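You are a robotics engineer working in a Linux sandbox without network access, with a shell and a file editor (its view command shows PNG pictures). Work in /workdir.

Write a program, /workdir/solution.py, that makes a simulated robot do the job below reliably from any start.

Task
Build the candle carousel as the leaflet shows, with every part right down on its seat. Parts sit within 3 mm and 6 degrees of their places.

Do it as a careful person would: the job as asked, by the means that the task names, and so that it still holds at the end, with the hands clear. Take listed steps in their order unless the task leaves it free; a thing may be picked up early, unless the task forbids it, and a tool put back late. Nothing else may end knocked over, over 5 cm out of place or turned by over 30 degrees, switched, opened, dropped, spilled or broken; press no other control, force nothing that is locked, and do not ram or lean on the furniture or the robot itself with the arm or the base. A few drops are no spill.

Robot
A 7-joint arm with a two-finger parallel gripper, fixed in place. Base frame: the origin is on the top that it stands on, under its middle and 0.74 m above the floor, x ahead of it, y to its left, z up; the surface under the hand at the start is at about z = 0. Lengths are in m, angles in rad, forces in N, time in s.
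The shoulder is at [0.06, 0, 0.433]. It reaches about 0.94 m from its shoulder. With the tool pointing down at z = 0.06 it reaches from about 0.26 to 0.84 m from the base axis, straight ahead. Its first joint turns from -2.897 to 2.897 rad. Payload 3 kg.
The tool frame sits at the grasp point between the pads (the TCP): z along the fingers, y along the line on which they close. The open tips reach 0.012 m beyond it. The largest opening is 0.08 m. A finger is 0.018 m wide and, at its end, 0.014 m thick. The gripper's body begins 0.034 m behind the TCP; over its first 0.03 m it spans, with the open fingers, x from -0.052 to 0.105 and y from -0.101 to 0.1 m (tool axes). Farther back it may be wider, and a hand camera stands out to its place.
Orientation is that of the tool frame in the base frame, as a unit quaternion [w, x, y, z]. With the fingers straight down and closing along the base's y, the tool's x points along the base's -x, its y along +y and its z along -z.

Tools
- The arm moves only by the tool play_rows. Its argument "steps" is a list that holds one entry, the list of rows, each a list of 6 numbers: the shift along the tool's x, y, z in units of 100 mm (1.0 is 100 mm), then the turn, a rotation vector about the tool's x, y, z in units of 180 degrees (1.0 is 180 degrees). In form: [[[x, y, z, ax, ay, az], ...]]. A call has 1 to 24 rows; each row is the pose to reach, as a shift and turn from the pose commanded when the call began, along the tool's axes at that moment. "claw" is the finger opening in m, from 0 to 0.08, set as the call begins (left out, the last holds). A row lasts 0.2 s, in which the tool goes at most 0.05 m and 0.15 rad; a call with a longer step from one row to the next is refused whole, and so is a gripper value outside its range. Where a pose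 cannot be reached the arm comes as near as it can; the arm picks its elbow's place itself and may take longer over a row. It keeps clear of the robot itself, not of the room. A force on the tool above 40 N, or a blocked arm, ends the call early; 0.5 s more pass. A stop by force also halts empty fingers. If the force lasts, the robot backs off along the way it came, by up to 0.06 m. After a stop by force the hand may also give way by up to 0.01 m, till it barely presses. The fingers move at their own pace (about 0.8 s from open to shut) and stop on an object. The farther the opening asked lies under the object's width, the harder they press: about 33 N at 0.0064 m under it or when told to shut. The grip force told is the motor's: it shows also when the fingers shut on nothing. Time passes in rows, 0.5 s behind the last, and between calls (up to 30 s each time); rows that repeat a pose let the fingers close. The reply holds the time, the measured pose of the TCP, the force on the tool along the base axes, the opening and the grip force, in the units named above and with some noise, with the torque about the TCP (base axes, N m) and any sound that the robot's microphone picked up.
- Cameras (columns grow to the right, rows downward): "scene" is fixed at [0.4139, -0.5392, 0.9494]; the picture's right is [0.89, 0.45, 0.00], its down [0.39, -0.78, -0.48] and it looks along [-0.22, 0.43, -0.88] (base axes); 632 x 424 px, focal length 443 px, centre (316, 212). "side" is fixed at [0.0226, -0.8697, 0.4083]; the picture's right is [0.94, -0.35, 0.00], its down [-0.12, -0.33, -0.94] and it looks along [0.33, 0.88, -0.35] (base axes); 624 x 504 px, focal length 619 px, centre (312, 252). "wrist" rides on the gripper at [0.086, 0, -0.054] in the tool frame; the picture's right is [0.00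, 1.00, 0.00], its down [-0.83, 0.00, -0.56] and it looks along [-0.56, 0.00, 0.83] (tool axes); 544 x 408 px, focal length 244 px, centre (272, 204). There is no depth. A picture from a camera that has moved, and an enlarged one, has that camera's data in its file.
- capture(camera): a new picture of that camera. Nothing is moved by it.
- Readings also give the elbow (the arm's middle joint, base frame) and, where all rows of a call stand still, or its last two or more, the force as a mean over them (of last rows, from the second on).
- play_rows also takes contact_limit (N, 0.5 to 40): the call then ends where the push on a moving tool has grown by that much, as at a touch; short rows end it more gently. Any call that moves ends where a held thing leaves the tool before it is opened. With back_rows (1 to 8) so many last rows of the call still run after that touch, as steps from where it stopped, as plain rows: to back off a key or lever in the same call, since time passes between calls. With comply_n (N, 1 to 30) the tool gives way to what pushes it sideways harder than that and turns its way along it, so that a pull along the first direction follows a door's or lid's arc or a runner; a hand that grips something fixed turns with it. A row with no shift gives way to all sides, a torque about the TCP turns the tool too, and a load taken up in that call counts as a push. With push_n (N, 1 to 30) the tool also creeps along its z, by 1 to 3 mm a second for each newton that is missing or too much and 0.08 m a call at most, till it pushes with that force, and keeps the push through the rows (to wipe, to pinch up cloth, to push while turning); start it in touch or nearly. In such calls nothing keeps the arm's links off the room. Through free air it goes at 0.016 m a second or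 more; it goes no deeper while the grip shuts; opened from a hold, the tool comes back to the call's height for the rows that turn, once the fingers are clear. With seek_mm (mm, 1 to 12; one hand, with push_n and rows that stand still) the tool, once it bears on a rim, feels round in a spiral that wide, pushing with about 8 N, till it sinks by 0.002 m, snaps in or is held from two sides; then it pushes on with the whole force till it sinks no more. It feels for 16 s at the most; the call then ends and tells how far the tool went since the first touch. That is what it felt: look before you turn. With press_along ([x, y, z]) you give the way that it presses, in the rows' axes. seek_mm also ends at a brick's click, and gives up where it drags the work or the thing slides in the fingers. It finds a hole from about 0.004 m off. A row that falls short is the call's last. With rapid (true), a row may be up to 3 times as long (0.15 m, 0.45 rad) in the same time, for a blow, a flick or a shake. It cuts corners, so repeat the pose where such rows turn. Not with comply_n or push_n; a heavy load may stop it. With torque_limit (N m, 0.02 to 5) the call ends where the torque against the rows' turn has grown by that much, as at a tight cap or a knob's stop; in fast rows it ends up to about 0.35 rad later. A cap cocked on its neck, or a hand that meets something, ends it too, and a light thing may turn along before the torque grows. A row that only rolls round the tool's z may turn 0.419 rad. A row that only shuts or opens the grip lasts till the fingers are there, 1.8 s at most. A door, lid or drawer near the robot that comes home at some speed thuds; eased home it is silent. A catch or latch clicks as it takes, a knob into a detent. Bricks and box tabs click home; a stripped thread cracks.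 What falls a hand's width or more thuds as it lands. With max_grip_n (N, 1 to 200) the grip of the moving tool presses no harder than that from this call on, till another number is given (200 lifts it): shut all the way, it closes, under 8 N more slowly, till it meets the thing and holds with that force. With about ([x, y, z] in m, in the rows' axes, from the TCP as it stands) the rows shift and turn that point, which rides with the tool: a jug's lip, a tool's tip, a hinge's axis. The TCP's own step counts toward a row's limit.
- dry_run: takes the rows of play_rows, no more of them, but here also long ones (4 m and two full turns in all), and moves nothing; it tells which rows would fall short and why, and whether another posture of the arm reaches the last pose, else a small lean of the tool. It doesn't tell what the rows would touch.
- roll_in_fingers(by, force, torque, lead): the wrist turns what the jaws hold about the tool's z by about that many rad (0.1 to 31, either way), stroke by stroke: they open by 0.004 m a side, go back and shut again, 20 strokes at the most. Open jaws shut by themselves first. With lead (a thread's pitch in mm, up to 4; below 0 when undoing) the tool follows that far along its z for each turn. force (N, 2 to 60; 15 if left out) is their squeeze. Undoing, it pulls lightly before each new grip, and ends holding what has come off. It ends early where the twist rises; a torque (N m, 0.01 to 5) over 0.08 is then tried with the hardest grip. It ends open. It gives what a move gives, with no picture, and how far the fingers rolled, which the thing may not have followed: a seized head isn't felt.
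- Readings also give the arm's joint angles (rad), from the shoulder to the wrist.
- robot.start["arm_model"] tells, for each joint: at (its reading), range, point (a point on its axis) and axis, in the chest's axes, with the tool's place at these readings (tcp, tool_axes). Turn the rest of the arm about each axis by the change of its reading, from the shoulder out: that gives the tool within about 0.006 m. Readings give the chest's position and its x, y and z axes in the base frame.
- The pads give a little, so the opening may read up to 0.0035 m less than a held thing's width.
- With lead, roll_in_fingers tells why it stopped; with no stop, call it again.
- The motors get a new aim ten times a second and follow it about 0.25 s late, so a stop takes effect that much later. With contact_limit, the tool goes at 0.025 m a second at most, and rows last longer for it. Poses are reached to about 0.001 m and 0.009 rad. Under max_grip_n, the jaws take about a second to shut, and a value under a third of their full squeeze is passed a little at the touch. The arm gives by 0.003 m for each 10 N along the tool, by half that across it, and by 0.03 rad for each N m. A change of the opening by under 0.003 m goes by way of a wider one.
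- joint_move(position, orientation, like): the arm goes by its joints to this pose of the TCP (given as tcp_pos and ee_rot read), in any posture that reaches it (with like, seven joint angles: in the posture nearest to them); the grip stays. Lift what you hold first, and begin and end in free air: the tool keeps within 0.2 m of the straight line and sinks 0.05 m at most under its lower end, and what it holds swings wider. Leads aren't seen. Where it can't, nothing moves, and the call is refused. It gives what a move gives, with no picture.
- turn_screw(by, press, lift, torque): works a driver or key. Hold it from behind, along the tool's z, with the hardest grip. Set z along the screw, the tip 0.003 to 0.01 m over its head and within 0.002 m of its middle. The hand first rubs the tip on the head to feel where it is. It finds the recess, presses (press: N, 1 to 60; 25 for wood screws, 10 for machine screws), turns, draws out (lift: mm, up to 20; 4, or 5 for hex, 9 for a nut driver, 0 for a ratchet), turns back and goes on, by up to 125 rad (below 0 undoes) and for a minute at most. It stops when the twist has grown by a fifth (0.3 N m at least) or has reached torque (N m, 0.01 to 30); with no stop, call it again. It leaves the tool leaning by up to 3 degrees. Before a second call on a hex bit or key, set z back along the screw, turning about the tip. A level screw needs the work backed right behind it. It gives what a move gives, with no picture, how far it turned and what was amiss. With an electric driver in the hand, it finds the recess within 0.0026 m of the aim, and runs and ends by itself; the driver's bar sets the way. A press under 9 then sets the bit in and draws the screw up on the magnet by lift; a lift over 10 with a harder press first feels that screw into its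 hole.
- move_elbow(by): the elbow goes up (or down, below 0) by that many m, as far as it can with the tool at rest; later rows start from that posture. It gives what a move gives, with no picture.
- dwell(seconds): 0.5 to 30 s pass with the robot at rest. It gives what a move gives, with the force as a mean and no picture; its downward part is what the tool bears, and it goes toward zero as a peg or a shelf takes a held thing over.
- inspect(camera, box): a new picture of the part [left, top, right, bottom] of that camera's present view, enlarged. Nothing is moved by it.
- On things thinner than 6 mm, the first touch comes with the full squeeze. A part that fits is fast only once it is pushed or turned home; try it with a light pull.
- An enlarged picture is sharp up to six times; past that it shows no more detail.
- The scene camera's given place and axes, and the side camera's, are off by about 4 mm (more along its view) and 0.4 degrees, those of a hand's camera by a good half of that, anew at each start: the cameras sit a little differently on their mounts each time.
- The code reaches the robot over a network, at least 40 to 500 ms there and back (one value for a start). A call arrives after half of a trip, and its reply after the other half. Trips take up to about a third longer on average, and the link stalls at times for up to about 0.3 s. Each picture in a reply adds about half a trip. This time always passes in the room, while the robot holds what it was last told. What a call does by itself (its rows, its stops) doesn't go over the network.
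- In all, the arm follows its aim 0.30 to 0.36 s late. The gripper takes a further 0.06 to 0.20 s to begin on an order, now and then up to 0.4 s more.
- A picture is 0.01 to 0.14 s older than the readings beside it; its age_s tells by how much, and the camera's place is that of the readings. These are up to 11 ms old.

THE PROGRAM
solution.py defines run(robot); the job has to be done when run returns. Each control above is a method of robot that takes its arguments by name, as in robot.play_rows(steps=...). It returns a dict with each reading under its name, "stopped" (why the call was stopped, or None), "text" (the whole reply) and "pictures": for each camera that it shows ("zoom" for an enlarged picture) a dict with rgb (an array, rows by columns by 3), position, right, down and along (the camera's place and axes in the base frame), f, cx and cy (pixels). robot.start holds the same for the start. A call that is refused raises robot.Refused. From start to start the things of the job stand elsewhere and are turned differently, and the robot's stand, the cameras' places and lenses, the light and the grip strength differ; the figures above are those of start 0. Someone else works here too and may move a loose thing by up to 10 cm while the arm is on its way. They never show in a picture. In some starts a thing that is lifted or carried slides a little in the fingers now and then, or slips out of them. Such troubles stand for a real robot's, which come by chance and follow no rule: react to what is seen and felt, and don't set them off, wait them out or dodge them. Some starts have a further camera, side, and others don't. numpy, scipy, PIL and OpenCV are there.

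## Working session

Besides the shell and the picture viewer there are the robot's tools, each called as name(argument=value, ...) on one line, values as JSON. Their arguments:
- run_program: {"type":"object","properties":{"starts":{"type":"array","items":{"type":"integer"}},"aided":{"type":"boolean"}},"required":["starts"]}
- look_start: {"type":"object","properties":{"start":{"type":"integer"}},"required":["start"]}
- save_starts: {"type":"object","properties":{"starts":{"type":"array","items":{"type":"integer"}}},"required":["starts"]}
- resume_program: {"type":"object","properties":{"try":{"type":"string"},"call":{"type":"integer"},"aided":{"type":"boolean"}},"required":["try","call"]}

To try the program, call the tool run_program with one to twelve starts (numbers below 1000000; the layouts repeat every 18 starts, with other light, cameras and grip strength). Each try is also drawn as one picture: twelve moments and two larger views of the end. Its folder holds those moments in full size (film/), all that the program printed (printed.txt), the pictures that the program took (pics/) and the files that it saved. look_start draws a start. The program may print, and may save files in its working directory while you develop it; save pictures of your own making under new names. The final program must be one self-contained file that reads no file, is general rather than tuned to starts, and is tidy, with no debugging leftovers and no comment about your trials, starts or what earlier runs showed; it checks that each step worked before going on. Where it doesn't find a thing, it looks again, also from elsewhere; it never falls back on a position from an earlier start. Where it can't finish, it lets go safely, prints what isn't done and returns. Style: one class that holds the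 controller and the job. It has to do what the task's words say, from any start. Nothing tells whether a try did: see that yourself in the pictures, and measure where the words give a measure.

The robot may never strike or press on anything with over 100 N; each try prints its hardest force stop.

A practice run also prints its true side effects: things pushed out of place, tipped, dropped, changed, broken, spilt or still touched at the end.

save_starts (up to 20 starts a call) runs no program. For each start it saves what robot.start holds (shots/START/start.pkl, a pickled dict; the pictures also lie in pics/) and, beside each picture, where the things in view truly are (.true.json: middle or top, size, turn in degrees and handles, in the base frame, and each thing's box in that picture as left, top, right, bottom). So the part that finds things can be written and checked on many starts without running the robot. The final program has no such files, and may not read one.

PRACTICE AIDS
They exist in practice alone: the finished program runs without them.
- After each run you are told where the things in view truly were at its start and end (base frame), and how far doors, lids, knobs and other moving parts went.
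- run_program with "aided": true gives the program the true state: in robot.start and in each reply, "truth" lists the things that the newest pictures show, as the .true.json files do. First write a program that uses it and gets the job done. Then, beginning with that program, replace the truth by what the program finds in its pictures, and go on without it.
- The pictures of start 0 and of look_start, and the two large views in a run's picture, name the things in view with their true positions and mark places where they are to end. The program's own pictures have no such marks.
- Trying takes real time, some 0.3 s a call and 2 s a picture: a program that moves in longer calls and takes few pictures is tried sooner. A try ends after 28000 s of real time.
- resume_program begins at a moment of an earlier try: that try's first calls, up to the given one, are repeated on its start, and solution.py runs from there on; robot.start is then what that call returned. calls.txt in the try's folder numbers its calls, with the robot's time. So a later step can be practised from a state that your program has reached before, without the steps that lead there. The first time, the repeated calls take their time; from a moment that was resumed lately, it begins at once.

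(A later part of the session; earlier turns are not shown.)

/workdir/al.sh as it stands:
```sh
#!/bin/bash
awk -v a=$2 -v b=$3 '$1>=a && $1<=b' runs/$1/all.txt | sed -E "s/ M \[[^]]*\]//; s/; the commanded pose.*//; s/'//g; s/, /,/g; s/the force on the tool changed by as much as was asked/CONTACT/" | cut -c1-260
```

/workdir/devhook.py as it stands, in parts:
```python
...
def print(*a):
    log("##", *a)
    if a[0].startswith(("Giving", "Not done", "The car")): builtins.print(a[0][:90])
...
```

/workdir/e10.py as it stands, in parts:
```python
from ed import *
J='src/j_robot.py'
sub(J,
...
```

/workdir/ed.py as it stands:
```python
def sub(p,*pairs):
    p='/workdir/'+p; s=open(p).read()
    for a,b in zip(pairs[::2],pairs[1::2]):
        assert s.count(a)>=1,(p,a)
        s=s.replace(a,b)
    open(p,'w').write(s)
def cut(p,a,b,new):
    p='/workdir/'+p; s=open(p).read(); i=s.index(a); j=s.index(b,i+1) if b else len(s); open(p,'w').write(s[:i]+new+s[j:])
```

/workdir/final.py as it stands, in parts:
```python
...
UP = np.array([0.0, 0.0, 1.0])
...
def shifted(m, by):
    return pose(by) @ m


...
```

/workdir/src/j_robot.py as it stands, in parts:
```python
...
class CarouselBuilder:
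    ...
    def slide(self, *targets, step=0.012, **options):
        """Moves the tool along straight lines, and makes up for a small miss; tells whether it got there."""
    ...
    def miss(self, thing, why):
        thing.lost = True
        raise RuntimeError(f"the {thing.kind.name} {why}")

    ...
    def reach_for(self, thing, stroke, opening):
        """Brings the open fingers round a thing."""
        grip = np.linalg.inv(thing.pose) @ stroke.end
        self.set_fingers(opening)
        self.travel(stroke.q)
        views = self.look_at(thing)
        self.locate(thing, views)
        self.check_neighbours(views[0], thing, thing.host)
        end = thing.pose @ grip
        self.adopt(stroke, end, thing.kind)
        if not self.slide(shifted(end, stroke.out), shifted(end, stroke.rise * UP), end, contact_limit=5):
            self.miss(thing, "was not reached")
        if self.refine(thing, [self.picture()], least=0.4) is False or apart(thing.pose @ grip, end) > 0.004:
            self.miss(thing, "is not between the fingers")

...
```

```bash
cd /workdir && ./al.sh 022_start64 60 69; cat runs/022_start64/printed.txt | head; grep -n "^3[5-8]" runs/022_start64/calls.txt | cut -c1-600; cat show.py; sed -n 1,132p src/e_kinds.py
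```

```text
60 joint_move [0.85,0.36,-0.23,2.78,0.33,0.2,-0.42] -> t 135.2 [0.3409,0.1561,0.102] F [-0.7,-0.1,0.6] gap 0.0799 0.1 q [0.831,0.353,-0.216,2.782,0.312,0.201,-0.408] | None []
63 play_rows {contact_limit: 5,rows: 7,last: [-0.097,0.004,0.595,0.002,0.001,0.001]} -> t 140.1 [0.3391,0.1562,0.0416] F [-0.4,0.4,-1.0] gap 0.0799 0.0 q [0.695,0.586,-0.065,2.691,0.36,0.045,-0.443] | None []
65 play_rows {claw: 0.064,rows: 1,last: [0.0,0.0,0.0,-0.0,0.0,-0.0]} -> t 142.3 [0.3391,0.1562,0.0415] F [0.0,-2.5,4.4] gap 0.0747 34.5 q [0.695,0.588,-0.065,2.691,0.36,0.045,-0.442] | None []
66 play_rows {contact_limit: 15,rows: 24,last: [-0.241,-0.259,-0.032,-0.01,0.0,0.054]} -> t 148.1 [0.3752,0.1523,0.0403] F [-2.2,1.6,1.1] gap 0.0748 33.6 q [0.646,0.604,-0.086,2.604,0.398,0.12,-0.375] | None []
67 play_rows {claw: 0.08,rows: 1,last: [-0.0,0.0,-0.0,-0.0,0.0,-0.0]} -> t 149.6 [0.3749,0.1524,0.0401] F [0.4,0.1,0.4] gap 0.0798 0.0 q [0.646,0.606,-0.086,2.604,0.4,0.119,-0.375] | None []
68 play_rows {rows: 9,last: [0.104,-0.006,-0.593,-0.0,0.0,-0.0]} -> t 152.3 [0.3752,0.1525,0.1003] F [-0.1,0.2,-0.4] gap 0.0798 0.0 q [0.77,0.389,-0.225,2.693,0.316,0.258,-0.307] | None []
The carousel is built.
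real 790 s, in calls 641 s
35:35 74.8 s capture
36:36 75.2 s inspect
37:37 79.3 s play_rows
38:38 81.1 s dwell
350:350 633.6 s capture
351:351 634.0 s inspect
352:352 637.7 s play_rows
353:353 638.0 s capture
354:354 638.5 s inspect
355:355 641.9 s play_rows
356:356 643.3 s play_rows
357:357 643.5 s capture
358:358 644.0 s inspect
359:359 647.4 s play_rows
360:360 648.6 s play_rows
361:361 648.9 s capture
362:362 649.3 s inspect
363:363 654.0 s play_rows
364:364 656.1 s play_rows
365:365 658.9 s play_rows
366:366 659.1 s capture
367:367 659.5 s inspect
368:368 661.9 s play_rows
369:369 664.1 s joint_move
370:370 668.1 s joint_move
371:371 668.5 s capture
372:372 669.0 s inspect
373:373 672.9 s play_rows
374:374 674.3 s play_rows
375:375 674.6 s capture
376:376 676.3 s play_rows
377:377 679.0 s play_rows
378:378 682.4 s joint_move
379:379 684.6 s joint_move
380:380 685.0 s capture
381:381 685.5 s inspect
382:382 688.9 s play_rows
383:383 690.4 s play_rows
384:384 690.7 s capture
385:385 691.1 s inspect
386:386 695.5 s play_rows
387:387 696.8 s play_rows
388:388 699.7 s play_rows
389:389 700.0 s capture
from dev import *
import sys
ims=[];run=None
for a in sys.argv[1:]:
    if a[0]=='s': run=a[1:]; continue
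    if '-' in a: lo,hi=map(int,a.split('-')); ns=[n for n in Ns(run) if lo<=n<=hi]
    else: ns=[int(a)]
    ims+=[draw(L(run,n)) for n in ns]
grid(ims,min(len(ims),3 if len(ims)<=6 else 4),'v/a.png',None if len(ims)<=6 else (440,330))


# ---------------------------------------------------------------- the kit (drawn in mm)

QUARTERS = np.arange(4) * np.pi / 2
WOODEN_PEGS = polar(68, QUARTERS + np.pi / 4, 23)
BRASS_PINS = polar(93, QUARTERS, 23)
FIGURE_PEGS = polar(33, QUARTERS[::2], 17)
RACK_PEGS = np.array(block((-75, -25, 25, 75), (26,), (12,)))
RACK_SOCKETS = RACK_PEGS * [1, -1, 1]


def body(colour, solids, weight=1.0, are_pegs=False):
    """Solids of one colour; the weight is their share in recognising the thing."""
    return Record(colour=COLOURS.index(colour), solids=solids, weight=weight, pegs=are_pegs)


def pegs(colour, places, radius, height, chamfer, weight):
    profile = [(radius, 0), (radius, height - chamfer), (radius - chamfer, height)]
    return body(colour, [s for at in places for s in turned(profile, at=at)], weight, True)


def probe_rows(points, colour, weight):
    return np.c_[points, np.tile([colour, weight / len(points)], (len(points), 1))]


def probes(bodies, count):
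    """Points that should show a body's colour, and points beside it that should not."""
    random, rows = np.random.default_rng(0), []
    for b in (b for b in bodies if b.weight):
        corners = np.vstack([s.corners for s in b.solids])
        points = random.uniform(corners.min(0), corners.max(0), (400 * count, 3))
        inner = np.vstack([points[outside_by(points, b.solids) < 0][:count], [s.middle for s in b.solids]])
        beside = np.repeat(inner, 30, 0)
        beside = random.permutation(beside + polar(0.02, random.uniform(0, 2 * np.pi, len(beside))))
        beside = beside[outside_by(beside, b.solids) > 0.006][:count]
        weight = b.weight / sum(other.weight for other in bodies)
        rows += [probe_rows(inner, b.colour, weight), probe_rows(beside, b.colour, -0.8 * weight)]
    return np.vstack(rows)


def kind(name, bodies, spheres, mark, period=0.0, count=16, tilts=(0,)):
    """A kind of thing.

    The mark is a point inside its first body, the period is that of its symmetry,
    and the tilts are those at which it can be laid on the table.
    """
    solids = [s for b in bodies for s in b.solids]
    hull = solid(np.vstack([s.corners for s in solids]) * 1000)
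    return Record(name=name, bodies=bodies, solids=solids, hull=hull, balls=balls(*spheres),
                  mark=np.array(mark) / 1000, period=period, probes=probes(bodies, count),
                  tilts=np.radians(tilts), grips=np.zeros((0, 4, 4)), widths=[], grip_costs=[])


def axis_balls(*pairs):
    return [(0, 0, z, r) for r, z in pairs]


def fan_blades():
    blade = np.vstack([block((x,), (-w, w), (-0.8, 0.8)) for x, w in ((15, 4.1), (88, 20.9), (97.9, 10))])
    blade = blade @ about(0, 0.407).T + [0, 0, 18]
    return [solid(blade @ about(2, k * np.pi / 5).T) for k in range(10)]


BASE = kind("base", [
    body("walnut", turned([(110.3, 0), (112.6, 2.4), (112.6, 14.2), (108.6, 23)]), 4),
    pegs("beech", WOODEN_PEGS, 3.85, 14.2, 1.3, 0.5), pegs("brass", BRASS_PINS, 2.7, 10.2, 1.3, 0.2),
    body("brass", turned([(13.9, 23), (13.9, 25)]), 0.5), pegs("brass", [(0, 0, 25)], 3, 14, 1.3, 0)],
    [*[ring(r, 11.5, 12, n) for r, n in ((101, 48), (83, 30), (62, 20), (40, 12), (18, 6))],
     np.c_[WOODEN_PEGS + [0, 0, 9], [5] * 4], np.c_[BRASS_PINS + [0, 0, 6], [4] * 4], (0, 0, 35, 4)],
    (0, 0, 20), np.pi / 2, 30)
TURNTABLE = kind("turntable", [
    body("white", turned([(49.9, 10.8), (49.9, 17)], [(20, 0), (20, 10.8)]), 3),
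    body("beech", turned([(6.8, 17), (6.8, 92)])), pegs("beech", FIGURE_PEGS, 2.8, 10, 1, 0.4),
    body("grey", turned([(2.45, 92), (2.45, 174), (1.5, 175)]), 0)],
    [*[ring(r, 12, 6, n) for r, n in ((44, 36), (32, 20), (19, 10))], np.c_[FIGURE_PEGS + [0, 0, 6], [4, 4]],
     ring(14, 6, 6, 8), chain((0, 0, 22, 7.5), (0, 0, 87, 7.5), 8), chain((0, 0, 97, 3), (0, 0, 173, 3), 5)],
    (0, 0, 14), np.pi, 24)
GNOME = kind("gnome", [
    body("blue", turned([(11.5, 0), (13.2, 13.5), (13.3, 21.4), (6.3, 34)]), 2),
    body("red", turned([(9.1, 46), (1, 64.2)])),
    body("beech", turned([(6.3, 34), (8.6, 38.4), (9.1, 46)]), 0)],
    axis_balls((13.5, 11), (13.5, 20), (9, 32), (9.5, 42), (8, 50), (5, 57), (2.5, 62)), (0, 0, 10))
TREE = kind("fir tree", [
    body("green", turned([(11.9, 0), (11.9, 13)], [(14.4, 13), (8, 28.2)], [(12, 28.2), (4.8, 43.3)],
                         [(8.5, 43.3), (0.3, 62)]))],
    axis_balls((13, 10), (14.5, 14), (11, 22), (12, 29), (8.5, 37), (8.5, 44), (5, 52), (3, 59)), (0, 0, 18))
PILLAR = kind("pillar", [
    body("beech", turned([(11, 0), (11, 16.5), (7.8, 21.3)], [(7.8, 21.3), (8, 26.5), (8, 115)],
                         [(8, 26.5), (9.45, 32.8), (8, 37)], [(8, 94.3), (9.3, 100.3), (8, 106.5)],
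                         [(4, 115), (4, 127.5), (2.7, 129)]))],
    [(0, 0, 9, 12), chain((0, 0, 22, 9), (0, 0, 109, 9), 8), *axis_balls((4.5, 119), (4.5, 125))], (0, 0, 60))
CROSS = kind("top cross", [
    body("walnut", [solid(block((-81, 81), (-11, 11), (0, 10))), solid(block((-11, 11), (-81, 81), (0, 10)))])],
    [chain((-76, y, 5, 6.3), (76, y, 5, 6.3), 9)[:, order]
     for y in (-5.5, 5.5) for order in ([0, 1, 2, 3], [1, 0, 2, 3])], (0, 0, 6), np.pi / 2, 40)
CUP = kind("candle cup", [
    body("brass", turned([(11.8, 0), (11.8, 2), (6.7, 11.4)], [(6.7, 11.4), (15.9, 15.4), (15.9, 16)],
                         [(9.8, 16), (9.8, 30)]))],
    [ring(8, 4, 4, 8), ring(13, 15, 3, 14), (0, 0, 21, 11)], (0, 0, 15), tilts=(0, 75, 113))
CANDLE = kind("candle", [body("red", turned([(7, 0), (7, 65), (1.5, 72)]))],
              [chain((0, 0, 6, 7.3), (0, 0, 64, 7.3), 7), (0, 0, 76, 3)], (0, 0, 36))
FAN = kind("fan wheel", [
    body("red", turned([(15.8, 0), (15.8, 29.3), (11.9, 33.2)], [(11.9, 33.2), (11.9, 49), (9, 52.3), (1, 55.3)])),
    body("beech", fan_blades(), 2)],
    [(0, 0, 15, 17), (0, 0, 42, 13.5), *[ring(r, 19, 11, n) for r, n in ((88, 40), (70, 28), (50, 18), (30, 10))]],
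    (0, 0, 35), np.pi / 5, 40)
RACK = kind("rack", [
    body("oak", [solid(block((-100, 100), (-47.5, 47.5), (0, 12)))]),
    pegs("oak", RACK_SOCKETS, 12, 10, 0.5, 0), pegs("beech", RACK_PEGS, 3.9, 10, 1, 0)],
    [*[chain((-92, y, 3, 9), (92, y, 3, 9), 14) for y in np.linspace(-39, 39, 6)],
     np.c_[RACK_SOCKETS, [13] * 4], np.c_[RACK_PEGS + [0, 0, 8], [5] * 4]], (0, 0, 10), 2 * np.pi, 30)
FULL_RACK = kind("rack", [RACK.bodies[0]] + [
    body(colour, [solid(s.corners * 1000 + at) for at in places for s in part.solids])
    for colour, part, places in (("beech", PILLAR, RACK_PEGS), ("red", CANDLE, RACK_SOCKETS))],
    [RACK.balls * 1000], (0, 0, 10), 2 * np.pi, 24)
LEAFLET = kind("leaflet", [
    body("white", [solid(block((0, 4), (-203, 203), (0,)) + block((150, 154), (-203, 203), (265,)))])],
    [*[chain((x, -194, z, 12), (x, 194, z, 12), 19) for x, z in np.linspace((12, 0), (156, 254), 17)],
     *[chain((x, -165, z, 35), (x, 165, z, 35), 45)
       for x, z in ((70, 20), (120, 20), (170, 20), (130, 90), (150, 160))]], (5, 0, 9), 2 * np.pi)


def leaflet_border(inset):
    """Points along the foot and the lower sides of the leaflet, this far inside its edge."""
    foot = [(inset / 2, y) for y in np.linspace(-170, 170, 4)]
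    sides = [(up, side * (203 - inset)) for up in (12, 26, 40) for side in (-1, 1)]
    return np.array([(0.49 * up, y, max(0.87 * up, 0)) for up, y in foot + sides]) / 1000


LEAFLET.probes = np.vstack([probe_rows(leaflet_border(side * inset), TABLE, -side / 6)
                            for inset in (3, 8, 16, 30, 55, 90) for side in (1, -1)])
```

```bash
cd /workdir && cp -r src src_022 && python - <<'E'
from ed import *
sub('src/j_robot.py','''        if not self.slide(shifted(end, stroke.out), shifted(end, stroke.rise * UP), end, contact_limit=5):
            self.miss(thing, "was not reached")
''','''        if not (self.slide(shifted(end, stroke.out), shifted(end, stroke.rise * UP), contact_limit=5)
                and self.slide(end, step=0.003, contact_limit=5)):
            self.miss(thing, "was not reached")
''')
E
./mk.sh && cp final.py solution.py && grep -nE "truth|open\(|pickle|Dev|log\(" solution.py; sed -n 1,40p solution.py; wc -l solution.py
```

```text
408:    logs = np.log(cv2.GaussianBlur(view.rgb, (0, 0), 0.8 if view.f < 400 else 1.3) + 8)
1145:    slope = np.gradient(np.log(rgb + 12), axis=1)
from contextlib import suppress
from types import SimpleNamespace as Record

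import cv2
import numpy as np
from scipy.spatial import ConvexHull
from scipy.spatial.transform import Rotation

UP = np.array([0.0, 0.0, 1.0])

# ---------------------------------------------------------------- the arm

SHOULDER = np.array([0.06, 0.0, 0.433])
UPPER_ARM = np.array([0.0825, 0.0, 0.316])
FOREARM = np.array([-0.0825, 0.0, 0.384])
WRIST_TO_TCP = np.array([-0.088, 0.0, 0.207])
JOINT_LOW = np.array([-2.862, -1.727, -2.862, 0.105, -2.862, -0.575, -3.647])
JOINT_HIGH = np.array([2.862, 1.727, 2.862, 3.036, 2.862, 3.124, 2.076])


def changed(record, **fields):
    return Record(**{**vars(record), **fields})


def about(axis, angle):
    """Rotation matrices about the x (0), y (1) or z (2) axis, for any array of angles."""
    angle = np.asarray(angle, float)
    i, j = (axis + 1) % 3, (axis + 2) % 3
    m = np.zeros(angle.shape + (3, 3))
    m[..., axis, axis] = 1
    m[..., i, i] = m[..., j, j] = np.cos(angle)
    m[..., j, i] = np.sin(angle)
    m[..., i, j] = -np.sin(angle)
    return m


def turn(vector):
    return Rotation.from_rotvec(vector).as_matrix()


1947 solution.py
```

run_program(starts=[100,101,102,103,104,105,106,107,108,109,110,111], aided=false)

```text
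start 100: the program ran to its end; ended at 739 s after 493 calls; force stops 0; side effects: none; picture: runs/023_start100/film.png
truly, at the start (base frame, m): carousel base middle [0.317, 0.181, 0.02], turned -94.0 degrees; turntable middle [0.257, -0.021, 0.088], turned -88.0 degrees; fir tree middle [0.149, 0.635, 0.031], turned -179.0 degrees; gnome middle [0.535, 0.456, 0.032], turned -2.0 degrees; turned pillar middle [0.432, 0.498, 0.077], turned -97.0 degrees; candle cup middle [0.179, -0.304, 0.015], turned 86.0 degrees; thin candle middle [0.38, 0.505, 0.048], turned -97.0 degrees; turned pillar middle [0.425, 0.449, 0.077], turned -97.0 degrees; candle cup middle [0.201, -0.173, 0.015], turned 27.0 degrees; thin candle middle [0.374, 0.455, 0.048], turned -97.0 degrees; turned pillar middle [0.419, 0.399, 0.077], turned -97.0 degrees; candle cup middle [0.197, -0.235, 0.015], turned 138.0 degrees; thin candle middle [0.367, 0.406, 0.048], turned -97.0 degrees; turned pillar middle [0.413, 0.35, 0.077], turned -97.0 degrees; candle cup middle [0.497, 0.265, 0.015], turned 52.0 degrees; thin candle middle [0.361, 0.356, 0.048], turned -97.0 degrees
truly, at the end (base frame, m): carousel base middle [0.357, 0.18, 0.02], turned -103.0 degrees; turntable middle [0.357, 0.18, 0.113], turned -92.0 degrees; fir tree middle [0.355, 0.147, 0.073], turned 15.0 degrees; gnome middle [0.358, 0.213, 0.074], turned -5.0 degrees; turned pillar middle [0.415, 0.216, 0.088], turned -133.0 degrees; candle cup middle [0.447, 0.159, 0.038], turned 178.0 degrees; thin candle middle [0.447, 0.159, 0.075], turned 167.0 degrees; turned pillar middle [0.393, 0.122, 0.088], turned -28.0 degrees; candle cup middle [0.266, 0.201, 0.038], turned -121.0 degrees; thin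 candle middle [0.336, 0.09, 0.075], turned -147.0 degrees; turned pillar middle [0.299, 0.144, 0.088], turned -119.0 degrees; candle cup middle [0.336, 0.09, 0.038], turned 125.0 degrees; thin candle middle [0.267, 0.201, 0.075], turned -148.0 degrees; turned pillar middle [0.321, 0.238, 0.088], turned 62.0 degrees; candle cup middle [0.378, 0.271, 0.038], turned 158.0 degrees; thin candle middle [0.378, 0.271, 0.075], turned 122.0 degrees
Trying again: the turntable is not seen at its place.
Trying again: the turntable is otherwise than the move was planned for.
Trying again: the gnome is otherwise than the move was planned for.
The carousel is built.

start 101: the program ran to its end; ended at 876 s after 582 calls; force stops 0; side effects: none; picture: runs/023_start101/film.png
truly, at the start (base frame, m): carousel base middle [0.275, 0.07, 0.02], turned -90.0 degrees; turntable middle [0.224, -0.177, 0.088], turned -87.0 degrees; fir tree middle [0.252, 0.508, 0.031], turned 109.0 degrees; gnome middle [0.15, 0.56, 0.032], turned -62.0 degrees; turned pillar middle [0.423, 0.385, 0.077], turned -93.0 degrees; candle cup middle [0.357, -0.115, 0.015], turned 71.0 degrees; thin candle middle [0.371, 0.387, 0.048], turned -93.0 degrees; turned pillar middle [0.42, 0.335, 0.077], turned -93.0 degrees; candle cup middle [0.098, -0.253, 0.015], turned -76.0 degrees; thin candle middle [0.368, 0.337, 0.048], turned -93.0 degrees; turned pillar middle [0.418, 0.285, 0.077], turned -93.0 degrees; candle cup middle [0.158, -0.377, 0.015], turned 40.0 degrees; thin candle middle [0.366, 0.287, 0.048], turned -93.0 degrees; turned pillar middle [0.416, 0.235, 0.077], turned -93.0 degrees; candle cup middle [0.423, 0.001, 0.015], turned -89.0 degrees; thin candle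 middle [0.364, 0.238, 0.048], turned -93.0 degrees
truly, at the end (base frame, m): carousel base middle [0.334, -0.008, 0.02], turned -48.0 degrees; turntable middle [0.334, -0.008, 0.113], turned 43.0 degrees; fir tree middle [0.357, 0.014, 0.073], turned 13.0 degrees; gnome middle [0.31, -0.031, 0.074], turned 12.0 degrees; turned pillar middle [0.402, -0.012, 0.088], turned -139.0 degrees; candle cup middle [0.396, -0.078, 0.038], turned -69.0 degrees; thin candle middle [0.396, -0.078, 0.075], turned 161.0 degrees; turned pillar middle [0.33, -0.076, 0.088], turned -62.0 degrees; candle cup middle [0.271, 0.061, 0.038], turned 116.0 degrees; thin candle middle [0.264, -0.071, 0.075], turned 178.0 degrees; turned pillar middle [0.266, -0.005, 0.088], turned -97.0 degrees; candle cup middle [0.265, -0.071, 0.038], turned 97.0 degrees; thin candle middle [0.271, 0.061, 0.075], turned 177.0 degrees; turned pillar middle [0.338, 0.059, 0.088], turned -18.0 degrees; candle cup middle [0.403, 0.054, 0.038], turned 178.0 degrees; thin candle middle [0.403, 0.054, 0.075], turned -33.0 degrees
Trying again: the candle cup is not seen at its place.
Trying again: the fan wheel has slipped out of the fingers.
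The carousel is built.

start 102: the program ran to its end; ended at 716 s after 514 calls; force stops 0; side effects: none; picture: runs/023_start102/film.png
truly, at the start (base frame, m): carousel base middle [0.254, 0.084, 0.02], turned -86.0 degrees; turntable middle [0.193, -0.15, 0.088], turned -67.0 degrees; fir tree middle [0.458, 0.465, 0.031], turned -89.0 degrees; gnome middle [0.21, 0.55, 0.032], turned 158.0 degrees; turned pillar middle [0.381, 0.44, 0.077], turned -83.0 degrees; candle cup middle [0.193, -0.284, 0.015], turned -163.0 degrees; thin candle middle [0.33, 0.434, 0.048], turned -83.0 degrees; turned pillar middle [0.387, 0.39, 0.077], turned -83.0 degrees; candle cup middle [0.098, -0.324, 0.015], turned 63.0 degrees; thin candle middle [0.335, 0.384, 0.048], turned -83.0 degrees; turned pillar middle [0.393, 0.341, 0.077], turned -83.0 degrees; candle cup middle [0.177, -0.38, 0.015], turned 30.0 degrees; thin candle middle [0.341, 0.334, 0.048], turned -83.0 degrees; turned pillar middle [0.399, 0.291, 0.077], turned -83.0 degrees; candle cup middle [0.413, 0.053, 0.015], turned -39.0 degrees; thin candle middle [0.347, 0.285, 0.048], turned -83.0 degrees
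truly, at the end (base frame, m): carousel base middle [0.355, 0.125, 0.02], turned -112.0 degrees; turntable middle [0.355, 0.125, 0.113], turned -26.0 degrees; fir tree middle [0.384, 0.111, 0.073], turned -141.0 degrees; gnome middle [0.325, 0.139, 0.074], turned 117.0 degrees; turned pillar middle [0.382, 0.062, 0.088], turned 174.0 degrees; candle cup middle [0.389, 0.211, 0.038], turned -4.0 degrees; thin candle middle [0.321, 0.039, 0.075], turned 53.0 degrees; turned pillar middle [0.293, 0.098, 0.088], turned -142.0 degrees; candle cup middle [0.269, 0.159, 0.038], turned -48.0 degrees; thin candle middle [0.269, 0.159, 0.075], turned 84.0 degrees; turned pillar middle [0.328, 0.187, 0.088], turned 38.0 degrees; candle cup middle [0.321, 0.039, 0.038], turned -8.0 degrees; thin candle middle [0.389, 0.211, 0.075], turned -6.0 degrees; turned pillar middle [0.417, 0.152, 0.088], turned -6.0 degrees; candle cup middle [0.441, 0.091, 0.038], turned 75.0 degrees; thin candle middle [0.441, 0.09, 0.075], turned -127.0 degrees
The carousel is built.

start 103: the program ran to its end; ended at 756 s after 517 calls; force stops 0; side effects: none; picture: runs/023_start103/film.png
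truly, at the start (base frame, m): carousel base middle [0.242, 0.281, 0.02], turned -87.0 degrees; turntable middle [0.205, 0.045, 0.088], turned -84.0 degrees; fir tree middle [0.526, 0.361, 0.031], turned -152.0 degrees; gnome middle [0.227, 0.705, 0.032], turned 5.0 degrees; turned pillar middle [0.356, 0.62, 0.077], turned -79.0 degrees; candle cup middle [0.418, 0.136, 0.015], turned -93.0 degrees; thin candle middle [0.305, 0.61, 0.048], turned -79.0 degrees; turned pillar middle [0.365, 0.571, 0.077], turned -79.0 degrees; candle cup middle [0.309, -0.206, 0.015], turned 76.0 degrees; thin candle middle [0.314, 0.561, 0.048], turned -79.0 degrees; turned pillar middle [0.375, 0.522, 0.077], turned -79.0 degrees; candle cup middle [0.245, -0.261, 0.015], turned -116.0 degrees; thin candle middle [0.324, 0.512, 0.048], turned -79.0 degrees; turned pillar middle [0.384, 0.473, 0.077], turned -79.0 degrees; candle cup middle [0.417, 0.274, 0.015], turned -159.0 degrees; thin candle middle [0.333, 0.463, 0.048], turned -79.0 degrees
truly, at the end (base frame, m): carousel base middle [0.242, 0.297, 0.02], turned -89.0 degrees; turntable middle [0.242, 0.298, 0.113], turned -93.0 degrees; fir tree middle [0.24, 0.265, 0.073], turned 91.0 degrees; gnome middle [0.244, 0.33, 0.074], turned -89.0 degrees; turned pillar middle [0.289, 0.346, 0.088], turned -134.0 degrees; candle cup middle [0.149, 0.296, 0.038], turned 178.0 degrees; thin candle middle [0.335, 0.3, 0.075], turned 150.0 degrees; turned pillar middle [0.291, 0.25, 0.088], turned -29.0 degrees; candle cup middle [0.244, 0.205, 0.038], turned -164.0 degrees; thin candle middle [0.244, 0.205, 0.075], turned -119.0 degrees; turned pillar middle [0.195, 0.249, 0.088], turned -89.0 degrees; candle cup middle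 [0.335, 0.299, 0.038], turned -115.0 degrees; thin candle middle [0.149, 0.296, 0.075], turned 61.0 degrees; turned pillar middle [0.193, 0.345, 0.088], turned 46.0 degrees; candle cup middle [0.241, 0.39, 0.038], turned -138.0 degrees; thin candle middle [0.241, 0.39, 0.075], turned 0.0 degrees
Trying again: the candle cup has slipped out of the fingers.
Trying again: the fan wheel has slipped out of the fingers.
The carousel is built.

start 104: the program ran to its end; ended at 844 s after 559 calls; force stops 0; side effects: none; picture: runs/023_start104/film.png
truly, at the start (base frame, m): carousel base middle [0.256, 0.084, 0.02], turned -93.0 degrees; turntable middle [0.189, -0.154, 0.088], turned -71.0 degrees; fir tree middle [0.398, 0.546, 0.031], turned 103.0 degrees; turned pillar middle [0.401, 0.452, 0.077], turned -85.0 degrees; candle cup middle [0.199, -0.346, 0.015], turned 72.0 degrees; thin candle middle [0.349, 0.448, 0.048], turned -85.0 degrees; turned pillar middle [0.405, 0.402, 0.077], turned -85.0 degrees; candle cup middle [0.373, -0.089, 0.015], turned -111.0 degrees; thin candle middle [0.353, 0.398, 0.048], turned -85.0 degrees; turned pillar middle [0.409, 0.352, 0.077], turned -85.0 degrees; candle cup middle [0.402, -0.397, 0.015], turned 87.0 degrees; thin candle middle [0.357, 0.348, 0.048], turned -85.0 degrees; turned pillar middle [0.413, 0.302, 0.077], turned -85.0 degrees; candle cup middle [-0.014, -0.236, 0.015], turned 95.0 degrees; thin candle middle [0.361, 0.298, 0.048], turned -85.0 degrees; top cross middle [0.22, 0.285, 0.006], turned -48.0 degrees
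truly, at the end (base frame, m): carousel base middle [0.335, -0.014, 0.02], turned -49.0 degrees; turntable middle [0.335, -0.014, 0.113], turned -53.0 degrees; fir tree middle [0.354, -0.041, 0.073], turned -22.0 degrees; gnome middle [0.315, 0.012, 0.074], turned -43.0 degrees; turned pillar middle [0.339, 0.054, 0.088], turned -90.0 degrees; candle cup middle [0.265, -0.076, 0.038], turned 113.0 degrees; thin candle middle [0.404, 0.046, 0.075], turned -139.0 degrees; turned pillar middle [0.403, -0.019, 0.088], turned -19.0 degrees; candle cup middle [0.273, 0.055, 0.038], turned -100.0 degrees; thin candle middle [0.395, -0.085, 0.075], turned -93.0 degrees; turned pillar middle [0.33, -0.082, 0.088], turned -79.0 degrees; candle cup middle [0.396, -0.085, 0.038], turned -115.0 degrees; thin candle middle [0.264, -0.075, 0.075], turned -179.0 degrees; turned pillar middle [0.267, -0.01, 0.088], turned 40.0 degrees; candle cup middle [0.404, 0.047, 0.038], turned -118.0 degrees; thin candle middle [0.273, 0.055, 0.075], turned 72.0 degrees
Trying again: the gnome has slipped out of the fingers.
Trying again: the pillar is otherwise than the move was planned for.
Trying again: the candle cup has slipped out of the fingers.
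The carousel is built.

start 105: the program ran to its end; ended at 937 s after 501 calls; force stops 0; side effects: none; picture: runs/023_start105/film.png
truly, at the start (base frame, m): carousel base middle [0.253, 0.077, 0.02], turned -90.0 degrees; turntable middle [0.175, -0.117, 0.088], turned -70.0 degrees; fir tree middle [0.233, 0.539, 0.031], turned 125.0 degrees; gnome middle [0.245, 0.439, 0.032], turned 158.0 degrees; turned pillar middle [0.439, 0.416, 0.077], turned -96.0 degrees; candle cup middle [0.287, -0.449, 0.015], turned -157.0 degrees; thin candle middle [0.387, 0.422, 0.048], turned -96.0 degrees; turned pillar middle [0.433, 0.367, 0.077], turned -96.0 degrees; candle cup middle [0.182, -0.328, 0.015], turned 155.0 degrees; thin candle middle [0.382, 0.372, 0.048], turned -96.0 degrees; turned pillar middle [0.428, 0.317, 0.077], turned -96.0 degrees; candle cup middle [0.369, -0.084, 0.015], turned 154.0 degrees; thin candle middle [0.376, 0.322, 0.048], turned -96.0 degrees; turned pillar middle [0.423, 0.267, 0.077], turned -96.0 degrees; candle cup middle [0.441, 0.11, 0.015], turned -15.0 degrees; thin candle middle [0.371, 0.273, 0.048], turned -96.0 degrees
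truly, at the end (base frame, m): carousel base middle [0.353, 0.076, 0.02], turned -134.0 degrees; turntable middle [0.353, 0.076, 0.113], turned -44.0 degrees; fir tree middle [0.376, 0.053, 0.073], turned 7.0 degrees; gnome middle [0.329, 0.099, 0.074], turned 83.0 degrees; turned pillar middle [0.354, 0.008, 0.088], turned 124.0 degrees; candle cup middle [0.289, 0.009, 0.038], turned 100.0 degrees; thin candle middle [0.289, 0.009, 0.075], turned 45.0 degrees; turned pillar middle [0.285, 0.075, 0.088], turned -149.0 degrees; candle cup middle [0.286, 0.141, 0.038], turned -24.0 degrees; thin candle middle [0.286, 0.141, 0.075], turned 47.0 degrees; turned pillar middle [0.352, 0.144, 0.088], turned 16.0 degrees; candle cup middle [0.42, 0.012, 0.038], turned 153.0 degrees; thin candle middle [0.417, 0.143, 0.075], turned -14.0 degrees; turned pillar middle [0.421, 0.077, 0.088], turned -14.0 degrees; candle cup middle [0.418, 0.143, 0.038], turned -59.0 degrees; thin candle middle [0.42, 0.012, 0.075], turned -74.0 degrees
Trying again: the pillar is otherwise than the move was planned for.
The carousel is built.

start 106: the program ran to its end; ended at 699 s after 470 calls; force stops 0; side effects: none; picture: runs/023_start106/film.png
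truly, at the start (base frame, m): carousel base middle [0.282, 0.186, 0.02], turned -85.0 degrees; turntable middle [0.219, -0.046, 0.088], turned -75.0 degrees; fir tree middle [0.008, 0.531, 0.031], turned 31.0 degrees; gnome middle [0.158, 0.682, 0.032], turned 56.0 degrees; turned pillar middle [0.462, 0.503, 0.077], turned -109.0 degrees; candle cup middle [0.119, -0.266, 0.015], turned -169.0 degrees; thin candle middle [0.413, 0.52, 0.048], turned -109.0 degrees; turned pillar middle [0.446, 0.456, 0.077], turned -109.0 degrees; candle cup middle [0.311, -0.329, 0.015], turned -84.0 degrees; thin candle middle [0.397, 0.473, 0.048], turned -109.0 degrees; turned pillar middle [0.43, 0.408, 0.077], turned -109.0 degrees; candle cup middle [0.188, -0.168, 0.015], turned -21.0 degrees; thin candle middle [0.381, 0.425, 0.048], turned -109.0 degrees; turned pillar middle [0.414, 0.361, 0.077], turned -109.0 degrees; candle cup middle [0.402, 0.008, 0.015], turned 176.0 degrees; thin candle middle [0.364, 0.378, 0.048], turned -109.0 degrees
truly, at the end (base frame, m): carousel base middle [0.32, 0.225, 0.02], turned -94.0 degrees; turntable middle [0.32, 0.225, 0.113], turned -96.0 degrees; fir tree middle [0.317, 0.193, 0.073], turned -138.0 degrees; gnome middle [0.323, 0.258, 0.074], turned -129.0 degrees; turned pillar middle [0.371, 0.27, 0.088], turned -156.0 degrees; candle cup middle [0.315, 0.132, 0.038], turned 172.0 degrees; thin candle middle [0.413, 0.219, 0.075], turned 161.0 degrees; turned pillar middle [0.365, 0.174, 0.088], turned -19.0 degrees; candle cup middle [0.413, 0.219, 0.038], turned -26.0 degrees; thin candle middle [0.314, 0.132, 0.075], turned -123.0 degrees; turned pillar middle [0.269, 0.18, 0.088], turned -139.0 degrees; candle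 cup middle [0.228, 0.231, 0.038], turned -174.0 degrees; thin candle middle [0.228, 0.231, 0.075], turned 131.0 degrees; turned pillar middle [0.275, 0.276, 0.088], turned 26.0 degrees; candle cup middle [0.326, 0.318, 0.038], turned 52.0 degrees; thin candle middle [0.326, 0.318, 0.075], turned -64.0 degrees
The carousel is built.

start 107: the program ran to its end; ended at 774 s after 499 calls; force stops 0; side effects: none; picture: runs/023_start107/film.png
truly, at the start (base frame, m): carousel base middle [0.259, 0.393, 0.02], turned -94.0 degrees; turntable middle [0.186, 0.164, 0.088], turned -89.0 degrees; fir tree middle [0.235, 0.782, 0.031], turned -51.0 degrees; gnome middle [0.436, 0.669, 0.032], turned 77.0 degrees; turned pillar middle [0.37, 0.734, 0.077], turned -95.0 degrees; candle cup middle [0.245, -0.149, 0.015], turned -131.0 degrees; thin candle middle [0.318, 0.738, 0.048], turned -95.0 degrees; turned pillar middle [0.366, 0.684, 0.077], turned -95.0 degrees; candle cup middle [0.34, -0.112, 0.015], turned 15.0 degrees; thin candle middle [0.314, 0.688, 0.048], turned -95.0 degrees; turned pillar middle [0.362, 0.634, 0.077], turned -95.0 degrees; candle cup middle [0.218, 0.059, 0.015], turned -16.0 degrees; thin candle middle [0.31, 0.638, 0.048], turned -95.0 degrees; turned pillar middle [0.358, 0.584, 0.077], turned -95.0 degrees; candle cup middle [0.466, 0.414, 0.015], turned 64.0 degrees; thin candle middle [0.306, 0.588, 0.048], turned -95.0 degrees
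truly, at the end (base frame, m): carousel base middle [0.258, 0.393, 0.02], turned -86.0 degrees; turntable middle [0.258, 0.393, 0.113], turned -91.0 degrees; fir tree middle [0.257, 0.36, 0.073], turned 39.0 degrees; gnome middle [0.258, 0.426, 0.074], turned -132.0 degrees; turned pillar middle [0.302, 0.444, 0.088], turned 34.0 degrees; candle cup middle [0.351, 0.399, 0.038], turned -127.0 degrees; thin candle middle [0.351, 0.399, 0.075], turned 95.0 degrees; turned pillar middle [0.309, 0.348, 0.088], turned -11.0 degrees; candle cup middle [0.264, 0.3, 0.038], turned -26.0 degrees; thin candle middle [0.264, 0.3, 0.075], turned -131.0 degrees; turned pillar middle [0.213, 0.342, 0.088], turned 154.0 degrees; candle cup middle [0.165, 0.386, 0.038], turned 153.0 degrees; thin candle middle [0.165, 0.386, 0.075], turned 111.0 degrees; turned pillar middle [0.206, 0.438, 0.088], turned 49.0 degrees; candle cup middle [0.251, 0.486, 0.038], turned 98.0 degrees; thin candle middle [0.251, 0.485, 0.075], turned 63.0 degrees
The carousel is built.

start 108: the program ran to its end; ended at 718 s after 483 calls; force stops 0; side effects: none; picture: runs/023_start108/film.png
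truly, at the start (base frame, m): carousel base middle [0.275, 0.07, 0.02], turned -90.0 degrees; turntable middle [0.195, -0.159, 0.088], turned -72.0 degrees; fir tree middle [0.217, 0.506, 0.031], turned 87.0 degrees; gnome middle [0.048, 0.363, 0.032], turned 142.0 degrees; turned pillar middle [0.346, 0.429, 0.077], turned -81.0 degrees; candle cup middle [0.199, -0.271, 0.015], turned -32.0 degrees; thin candle middle [0.294, 0.42, 0.048], turned -81.0 degrees; turned pillar middle [0.354, 0.379, 0.077], turned -81.0 degrees; candle cup middle [0.288, -0.438, 0.015], turned -4.0 degrees; thin candle middle [0.303, 0.371, 0.048], turned -81.0 degrees; turned pillar middle [0.362, 0.33, 0.077], turned -81.0 degrees; candle cup middle [0.103, -0.3, 0.015], turned -90.0 degrees; thin candle middle [0.311, 0.321, 0.048], turned -81.0 degrees; turned pillar middle [0.37, 0.281, 0.077], turned -81.0 degrees; candle cup middle [0.33, -0.079, 0.015], turned -110.0 degrees; thin candle middle [0.319, 0.272, 0.048], turned -81.0 degrees
truly, at the end (base frame, m): carousel base middle [0.355, 0.073, 0.02], turned -46.0 degrees; turntable middle [0.355, 0.072, 0.113], turned 42.0 degrees; fir tree middle [0.379, 0.095, 0.073], turned 71.0 degrees; gnome middle [0.33, 0.05, 0.074], turned -56.0 degrees; turned pillar middle [0.423, 0.071, 0.088], turned -121.0 degrees; candle cup middle [0.29, 0.14, 0.038], turned -169.0 degrees; thin candle middle [0.419, 0.006, 0.075], turned 179.0 degrees; turned pillar middle [0.354, 0.004, 0.088], turned -61.0 degrees; candle cup middle [0.419, 0.006, 0.038], turned 159.0 degrees; thin candle middle [0.288, 0.007, 0.075], turned -2.0 degrees; turned pillar middle [0.287, 0.074, 0.088], turned -137.0 degrees; candle cup middle [0.288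, 0.008, 0.038], turned -121.0 degrees; thin candle middle [0.291, 0.14, 0.075], turned 60.0 degrees; turned pillar middle [0.356, 0.14, 0.088], turned -1.0 degrees; candle cup middle [0.422, 0.138, 0.038], turned -36.0 degrees; thin candle middle [0.422, 0.138, 0.075], turned -1.0 degrees
The carousel is built.

start 109: the program ran to its end; ended at 734 s after 503 calls; force stops 0; side effects: none; picture: runs/023_start109/film.png
truly, at the start (base frame, m): carousel base middle [0.254, -0.014, 0.02], turned -93.0 degrees; turntable middle [0.163, -0.23, 0.088], turned -56.0 degrees; fir tree middle [0.481, 0.321, 0.031], turned -58.0 degrees; gnome middle [0.191, 0.353, 0.032], turned -57.0 degrees; turned pillar middle [0.314, 0.353, 0.077], turned -64.0 degrees; candle cup middle [0.362, -0.562, 0.015], turned -171.0 degrees; thin candle middle [0.267, 0.33, 0.048], turned -64.0 degrees; turned pillar middle [0.336, 0.308, 0.077], turned -64.0 degrees; candle cup middle [0.181, -0.39, 0.015], turned 61.0 degrees; thin candle middle [0.289, 0.285, 0.048], turned -64.0 degrees; turned pillar middle [0.358, 0.263, 0.077], turned -64.0 degrees; candle cup middle [0.337, -0.495, 0.015], turned -5.0 degrees; thin candle middle [0.312, 0.24, 0.048], turned -64.0 degrees; turned pillar middle [0.38, 0.218, 0.077], turned -64.0 degrees; candle cup middle [0.413, -0.145, 0.015], turned -142.0 degrees; thin candle middle [0.334, 0.195, 0.048], turned -64.0 degrees
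truly, at the end (base frame, m): carousel base middle [0.354, -0.013, 0.02], turned -135.0 degrees; turntable middle [0.354, -0.013, 0.113], turned -44.0 degrees; fir tree middle [0.378, -0.036, 0.073], turned 151.0 degrees; gnome middle [0.33, 0.009, 0.074], turned -86.0 degrees; turned pillar middle [0.354, -0.082, 0.088], turned 165.0 degrees; candle cup middle [0.288, -0.079, 0.038], turned 69.0 degrees; thin candle middle [0.287, -0.079, 0.075], turned 60.0 degrees; turned pillar middle [0.286, -0.013, 0.088], turned -150.0 degrees; candle cup middle [0.419, 0.052, 0.038], turned 166.0 degrees; thin candle middle [0.288, 0.053, 0.075], turned 45.0 degrees; turned pillar middle [0.354, 0.055, 0.088], turned 15.0 degrees; candle cup middle [0.288, 0.052, 0.038], turned 130.0 degrees; thin candle middle [0.419, 0.052, 0.075], turned -30.0 degrees; turned pillar middle [0.422, -0.013, 0.088], turned -30.0 degrees; candle cup middle [0.42, -0.08, 0.038], turned -127.0 degrees; thin candle middle [0.42, -0.08, 0.075], turned -90.0 degrees
The carousel is built.

start 110: the program ran to its end; ended at 906 s after 502 calls; force stops 0; side effects: none; picture: runs/023_start110/film.png
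truly, at the start (base frame, m): carousel base middle [0.264, 0.09, 0.02], turned -92.0 degrees; turntable middle [0.186, -0.162, 0.088], turned -81.0 degrees; fir tree middle [0.29, 0.461, 0.031], turned -66.0 degrees; gnome middle [0.501, 0.302, 0.032], turned 102.0 degrees; turned pillar middle [0.417, 0.444, 0.077], turned -96.0 degrees; candle cup middle [0.146, -0.445, 0.015], turned 170.0 degrees; thin candle middle [0.365, 0.449, 0.048], turned -96.0 degrees; turned pillar middle [0.412, 0.394, 0.077], turned -96.0 degrees; candle cup middle [0.183, -0.279, 0.015], turned 142.0 degrees; thin candle middle [0.36, 0.4, 0.048], turned -96.0 degrees; turned pillar middle [0.406, 0.344, 0.077], turned -96.0 degrees; candle cup middle [0.02, -0.304, 0.015], turned -48.0 degrees; thin candle middle [0.355, 0.35, 0.048], turned -96.0 degrees; turned pillar middle [0.401, 0.295, 0.077], turned -96.0 degrees; candle cup middle [0.335, -0.106, 0.015], turned 25.0 degrees; thin candle middle [0.349, 0.3, 0.048], turned -96.0 degrees
truly, at the end (base frame, m): carousel base middle [0.344, 0.09, 0.02], turned -131.0 degrees; turntable middle [0.344, 0.09, 0.113], turned -35.0 degrees; fir tree middle [0.37, 0.071, 0.073], turned -162.0 degrees; gnome middle [0.316, 0.109, 0.074], turned -100.0 degrees; turned pillar middle [0.349, 0.022, 0.088], turned 154.0 degrees; candle cup middle [0.283, 0.019, 0.038], turned 69.0 degrees; thin candle middle [0.282, 0.019, 0.075], turned 35.0 degrees; turned pillar middle [0.276, 0.085, 0.088], turned -146.0 degrees; candle cup middle [0.405, 0.16, 0.038], turned -110.0 degrees; thin candle middle [0.274, 0.151, 0.075], turned 170.0 degrees; turned pillar middle [0.339, 0.157, 0.088], turned 19.0 degrees; candle cup middle [0.273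, 0.151, 0.038], turned -134.0 degrees; thin candle middle [0.405, 0.161, 0.075], turned -9.0 degrees; turned pillar middle [0.411, 0.095, 0.088], turned -11.0 degrees; candle cup middle [0.415, 0.029, 0.038], turned 14.0 degrees; thin candle middle [0.415, 0.029, 0.075], turned -116.0 degrees
The carousel is built.

start 111: the program ran to its end; ended at 874 s after 543 calls; force stops 0; side effects: none; picture: runs/023_start111/film.png
truly, at the start (base frame, m): carousel base middle [0.239, 0.09, 0.02], turned -88.0 degrees; turntable middle [0.207, -0.159, 0.088], turned -85.0 degrees; fir tree middle [0.424, 0.089, 0.031], turned -75.0 degrees; gnome middle [0.039, 0.353, 0.032], turned -93.0 degrees; turned pillar middle [0.402, 0.44, 0.077], turned -98.0 degrees; candle cup middle [0.391, 0.002, 0.015], turned 166.0 degrees; thin candle middle [0.35, 0.448, 0.048], turned -98.0 degrees; turned pillar middle [0.395, 0.391, 0.077], turned -98.0 degrees; candle cup middle [0.206, -0.289, 0.015], turned -49.0 degrees; thin candle middle [0.343, 0.398, 0.048], turned -98.0 degrees; turned pillar middle [0.388, 0.341, 0.077], turned -98.0 degrees; candle cup middle [0.134, -0.262, 0.015], turned -121.0 degrees; thin candle middle [0.336, 0.348, 0.048], turned -98.0 degrees; turned pillar middle [0.381, 0.292, 0.077], turned -98.0 degrees; candle cup middle [0.306, -0.111, 0.015], turned 119.0 degrees; thin candle middle [0.329, 0.299, 0.048], turned -98.0 degrees
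truly, at the end (base frame, m): carousel base middle [0.36, 0.129, 0.02], turned -126.0 degrees; turntable middle [0.359, 0.129, 0.113], turned -37.0 degrees; fir tree middle [0.386, 0.109, 0.073], turned -126.0 degrees; gnome middle [0.333, 0.149, 0.074], turned -56.0 degrees; turned pillar middle [0.37, 0.061, 0.088], turned 144.0 degrees; candle cup middle [0.435, 0.074, 0.038], turned -169.0 degrees; thin candle middle [0.305, 0.053, 0.075], turned 27.0 degrees; turned pillar middle [0.292, 0.118, 0.088], turned -156.0 degrees; candle cup middle [0.285, 0.183, 0.038], turned 169.0 degrees; thin candle middle [0.285, 0.183, 0.075], turned 69.0 degrees; turned pillar middle [0.349, 0.196, 0.088], turned 24.0 degrees; candle cup middle [0.305, 0.053, 0.038], turned 158.0 degrees; thin candle middle [0.414, 0.204, 0.075], turned 113.0 degrees; turned pillar middle [0.427, 0.14, 0.088], turned -21.0 degrees; candle cup middle [0.414, 0.204, 0.038], turned -171.0 degrees; thin candle middle [0.435, 0.074, 0.075], turned 69.0 degrees
Trying again: the candle cup has slipped out of the fingers.
The carousel is built.
```

```bash
cd /workdir && ls runs/023_start101 runs/023_start101/film; ls runs/023_start101/pics | tail -12; python -c "
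from PIL import Image; import glob
for f in sorted(glob.glob('runs/023_start101/film/*'))[-4:]+['runs/023_start101/film.png']:
    try: print(f, Image.open(f).size)
    except Exception as e: print(f)
"
```

```text
runs/023_start101:
calls.txt
film
film.png
pics
printed.txt
solution.py

runs/023_start101/film:
00_0s.png
01_44s.png
02_76s.png
03_116s.png
04_153s.png
05_222s.png
06_277s.png
07_386s.png
08_482s.png
09_672s.png
10_789s.png
11_876s.png
622_wrist.json
622_wrist.png
623_zoom.json
623_zoom.png
625_wrist.json
625_wrist.png
627_wrist.json
627_wrist.png
629_wrist.json
629_wrist.png
631_wrist.json
631_wrist.png
runs/023_start101/film/08_482s.png (640, 400)
runs/023_start101/film/09_672s.png (640, 400)
runs/023_start101/film/10_789s.png (640, 400)
runs/023_start101/film/11_876s.png (640, 400)
runs/023_start101/film.png (1280, 1000)
```

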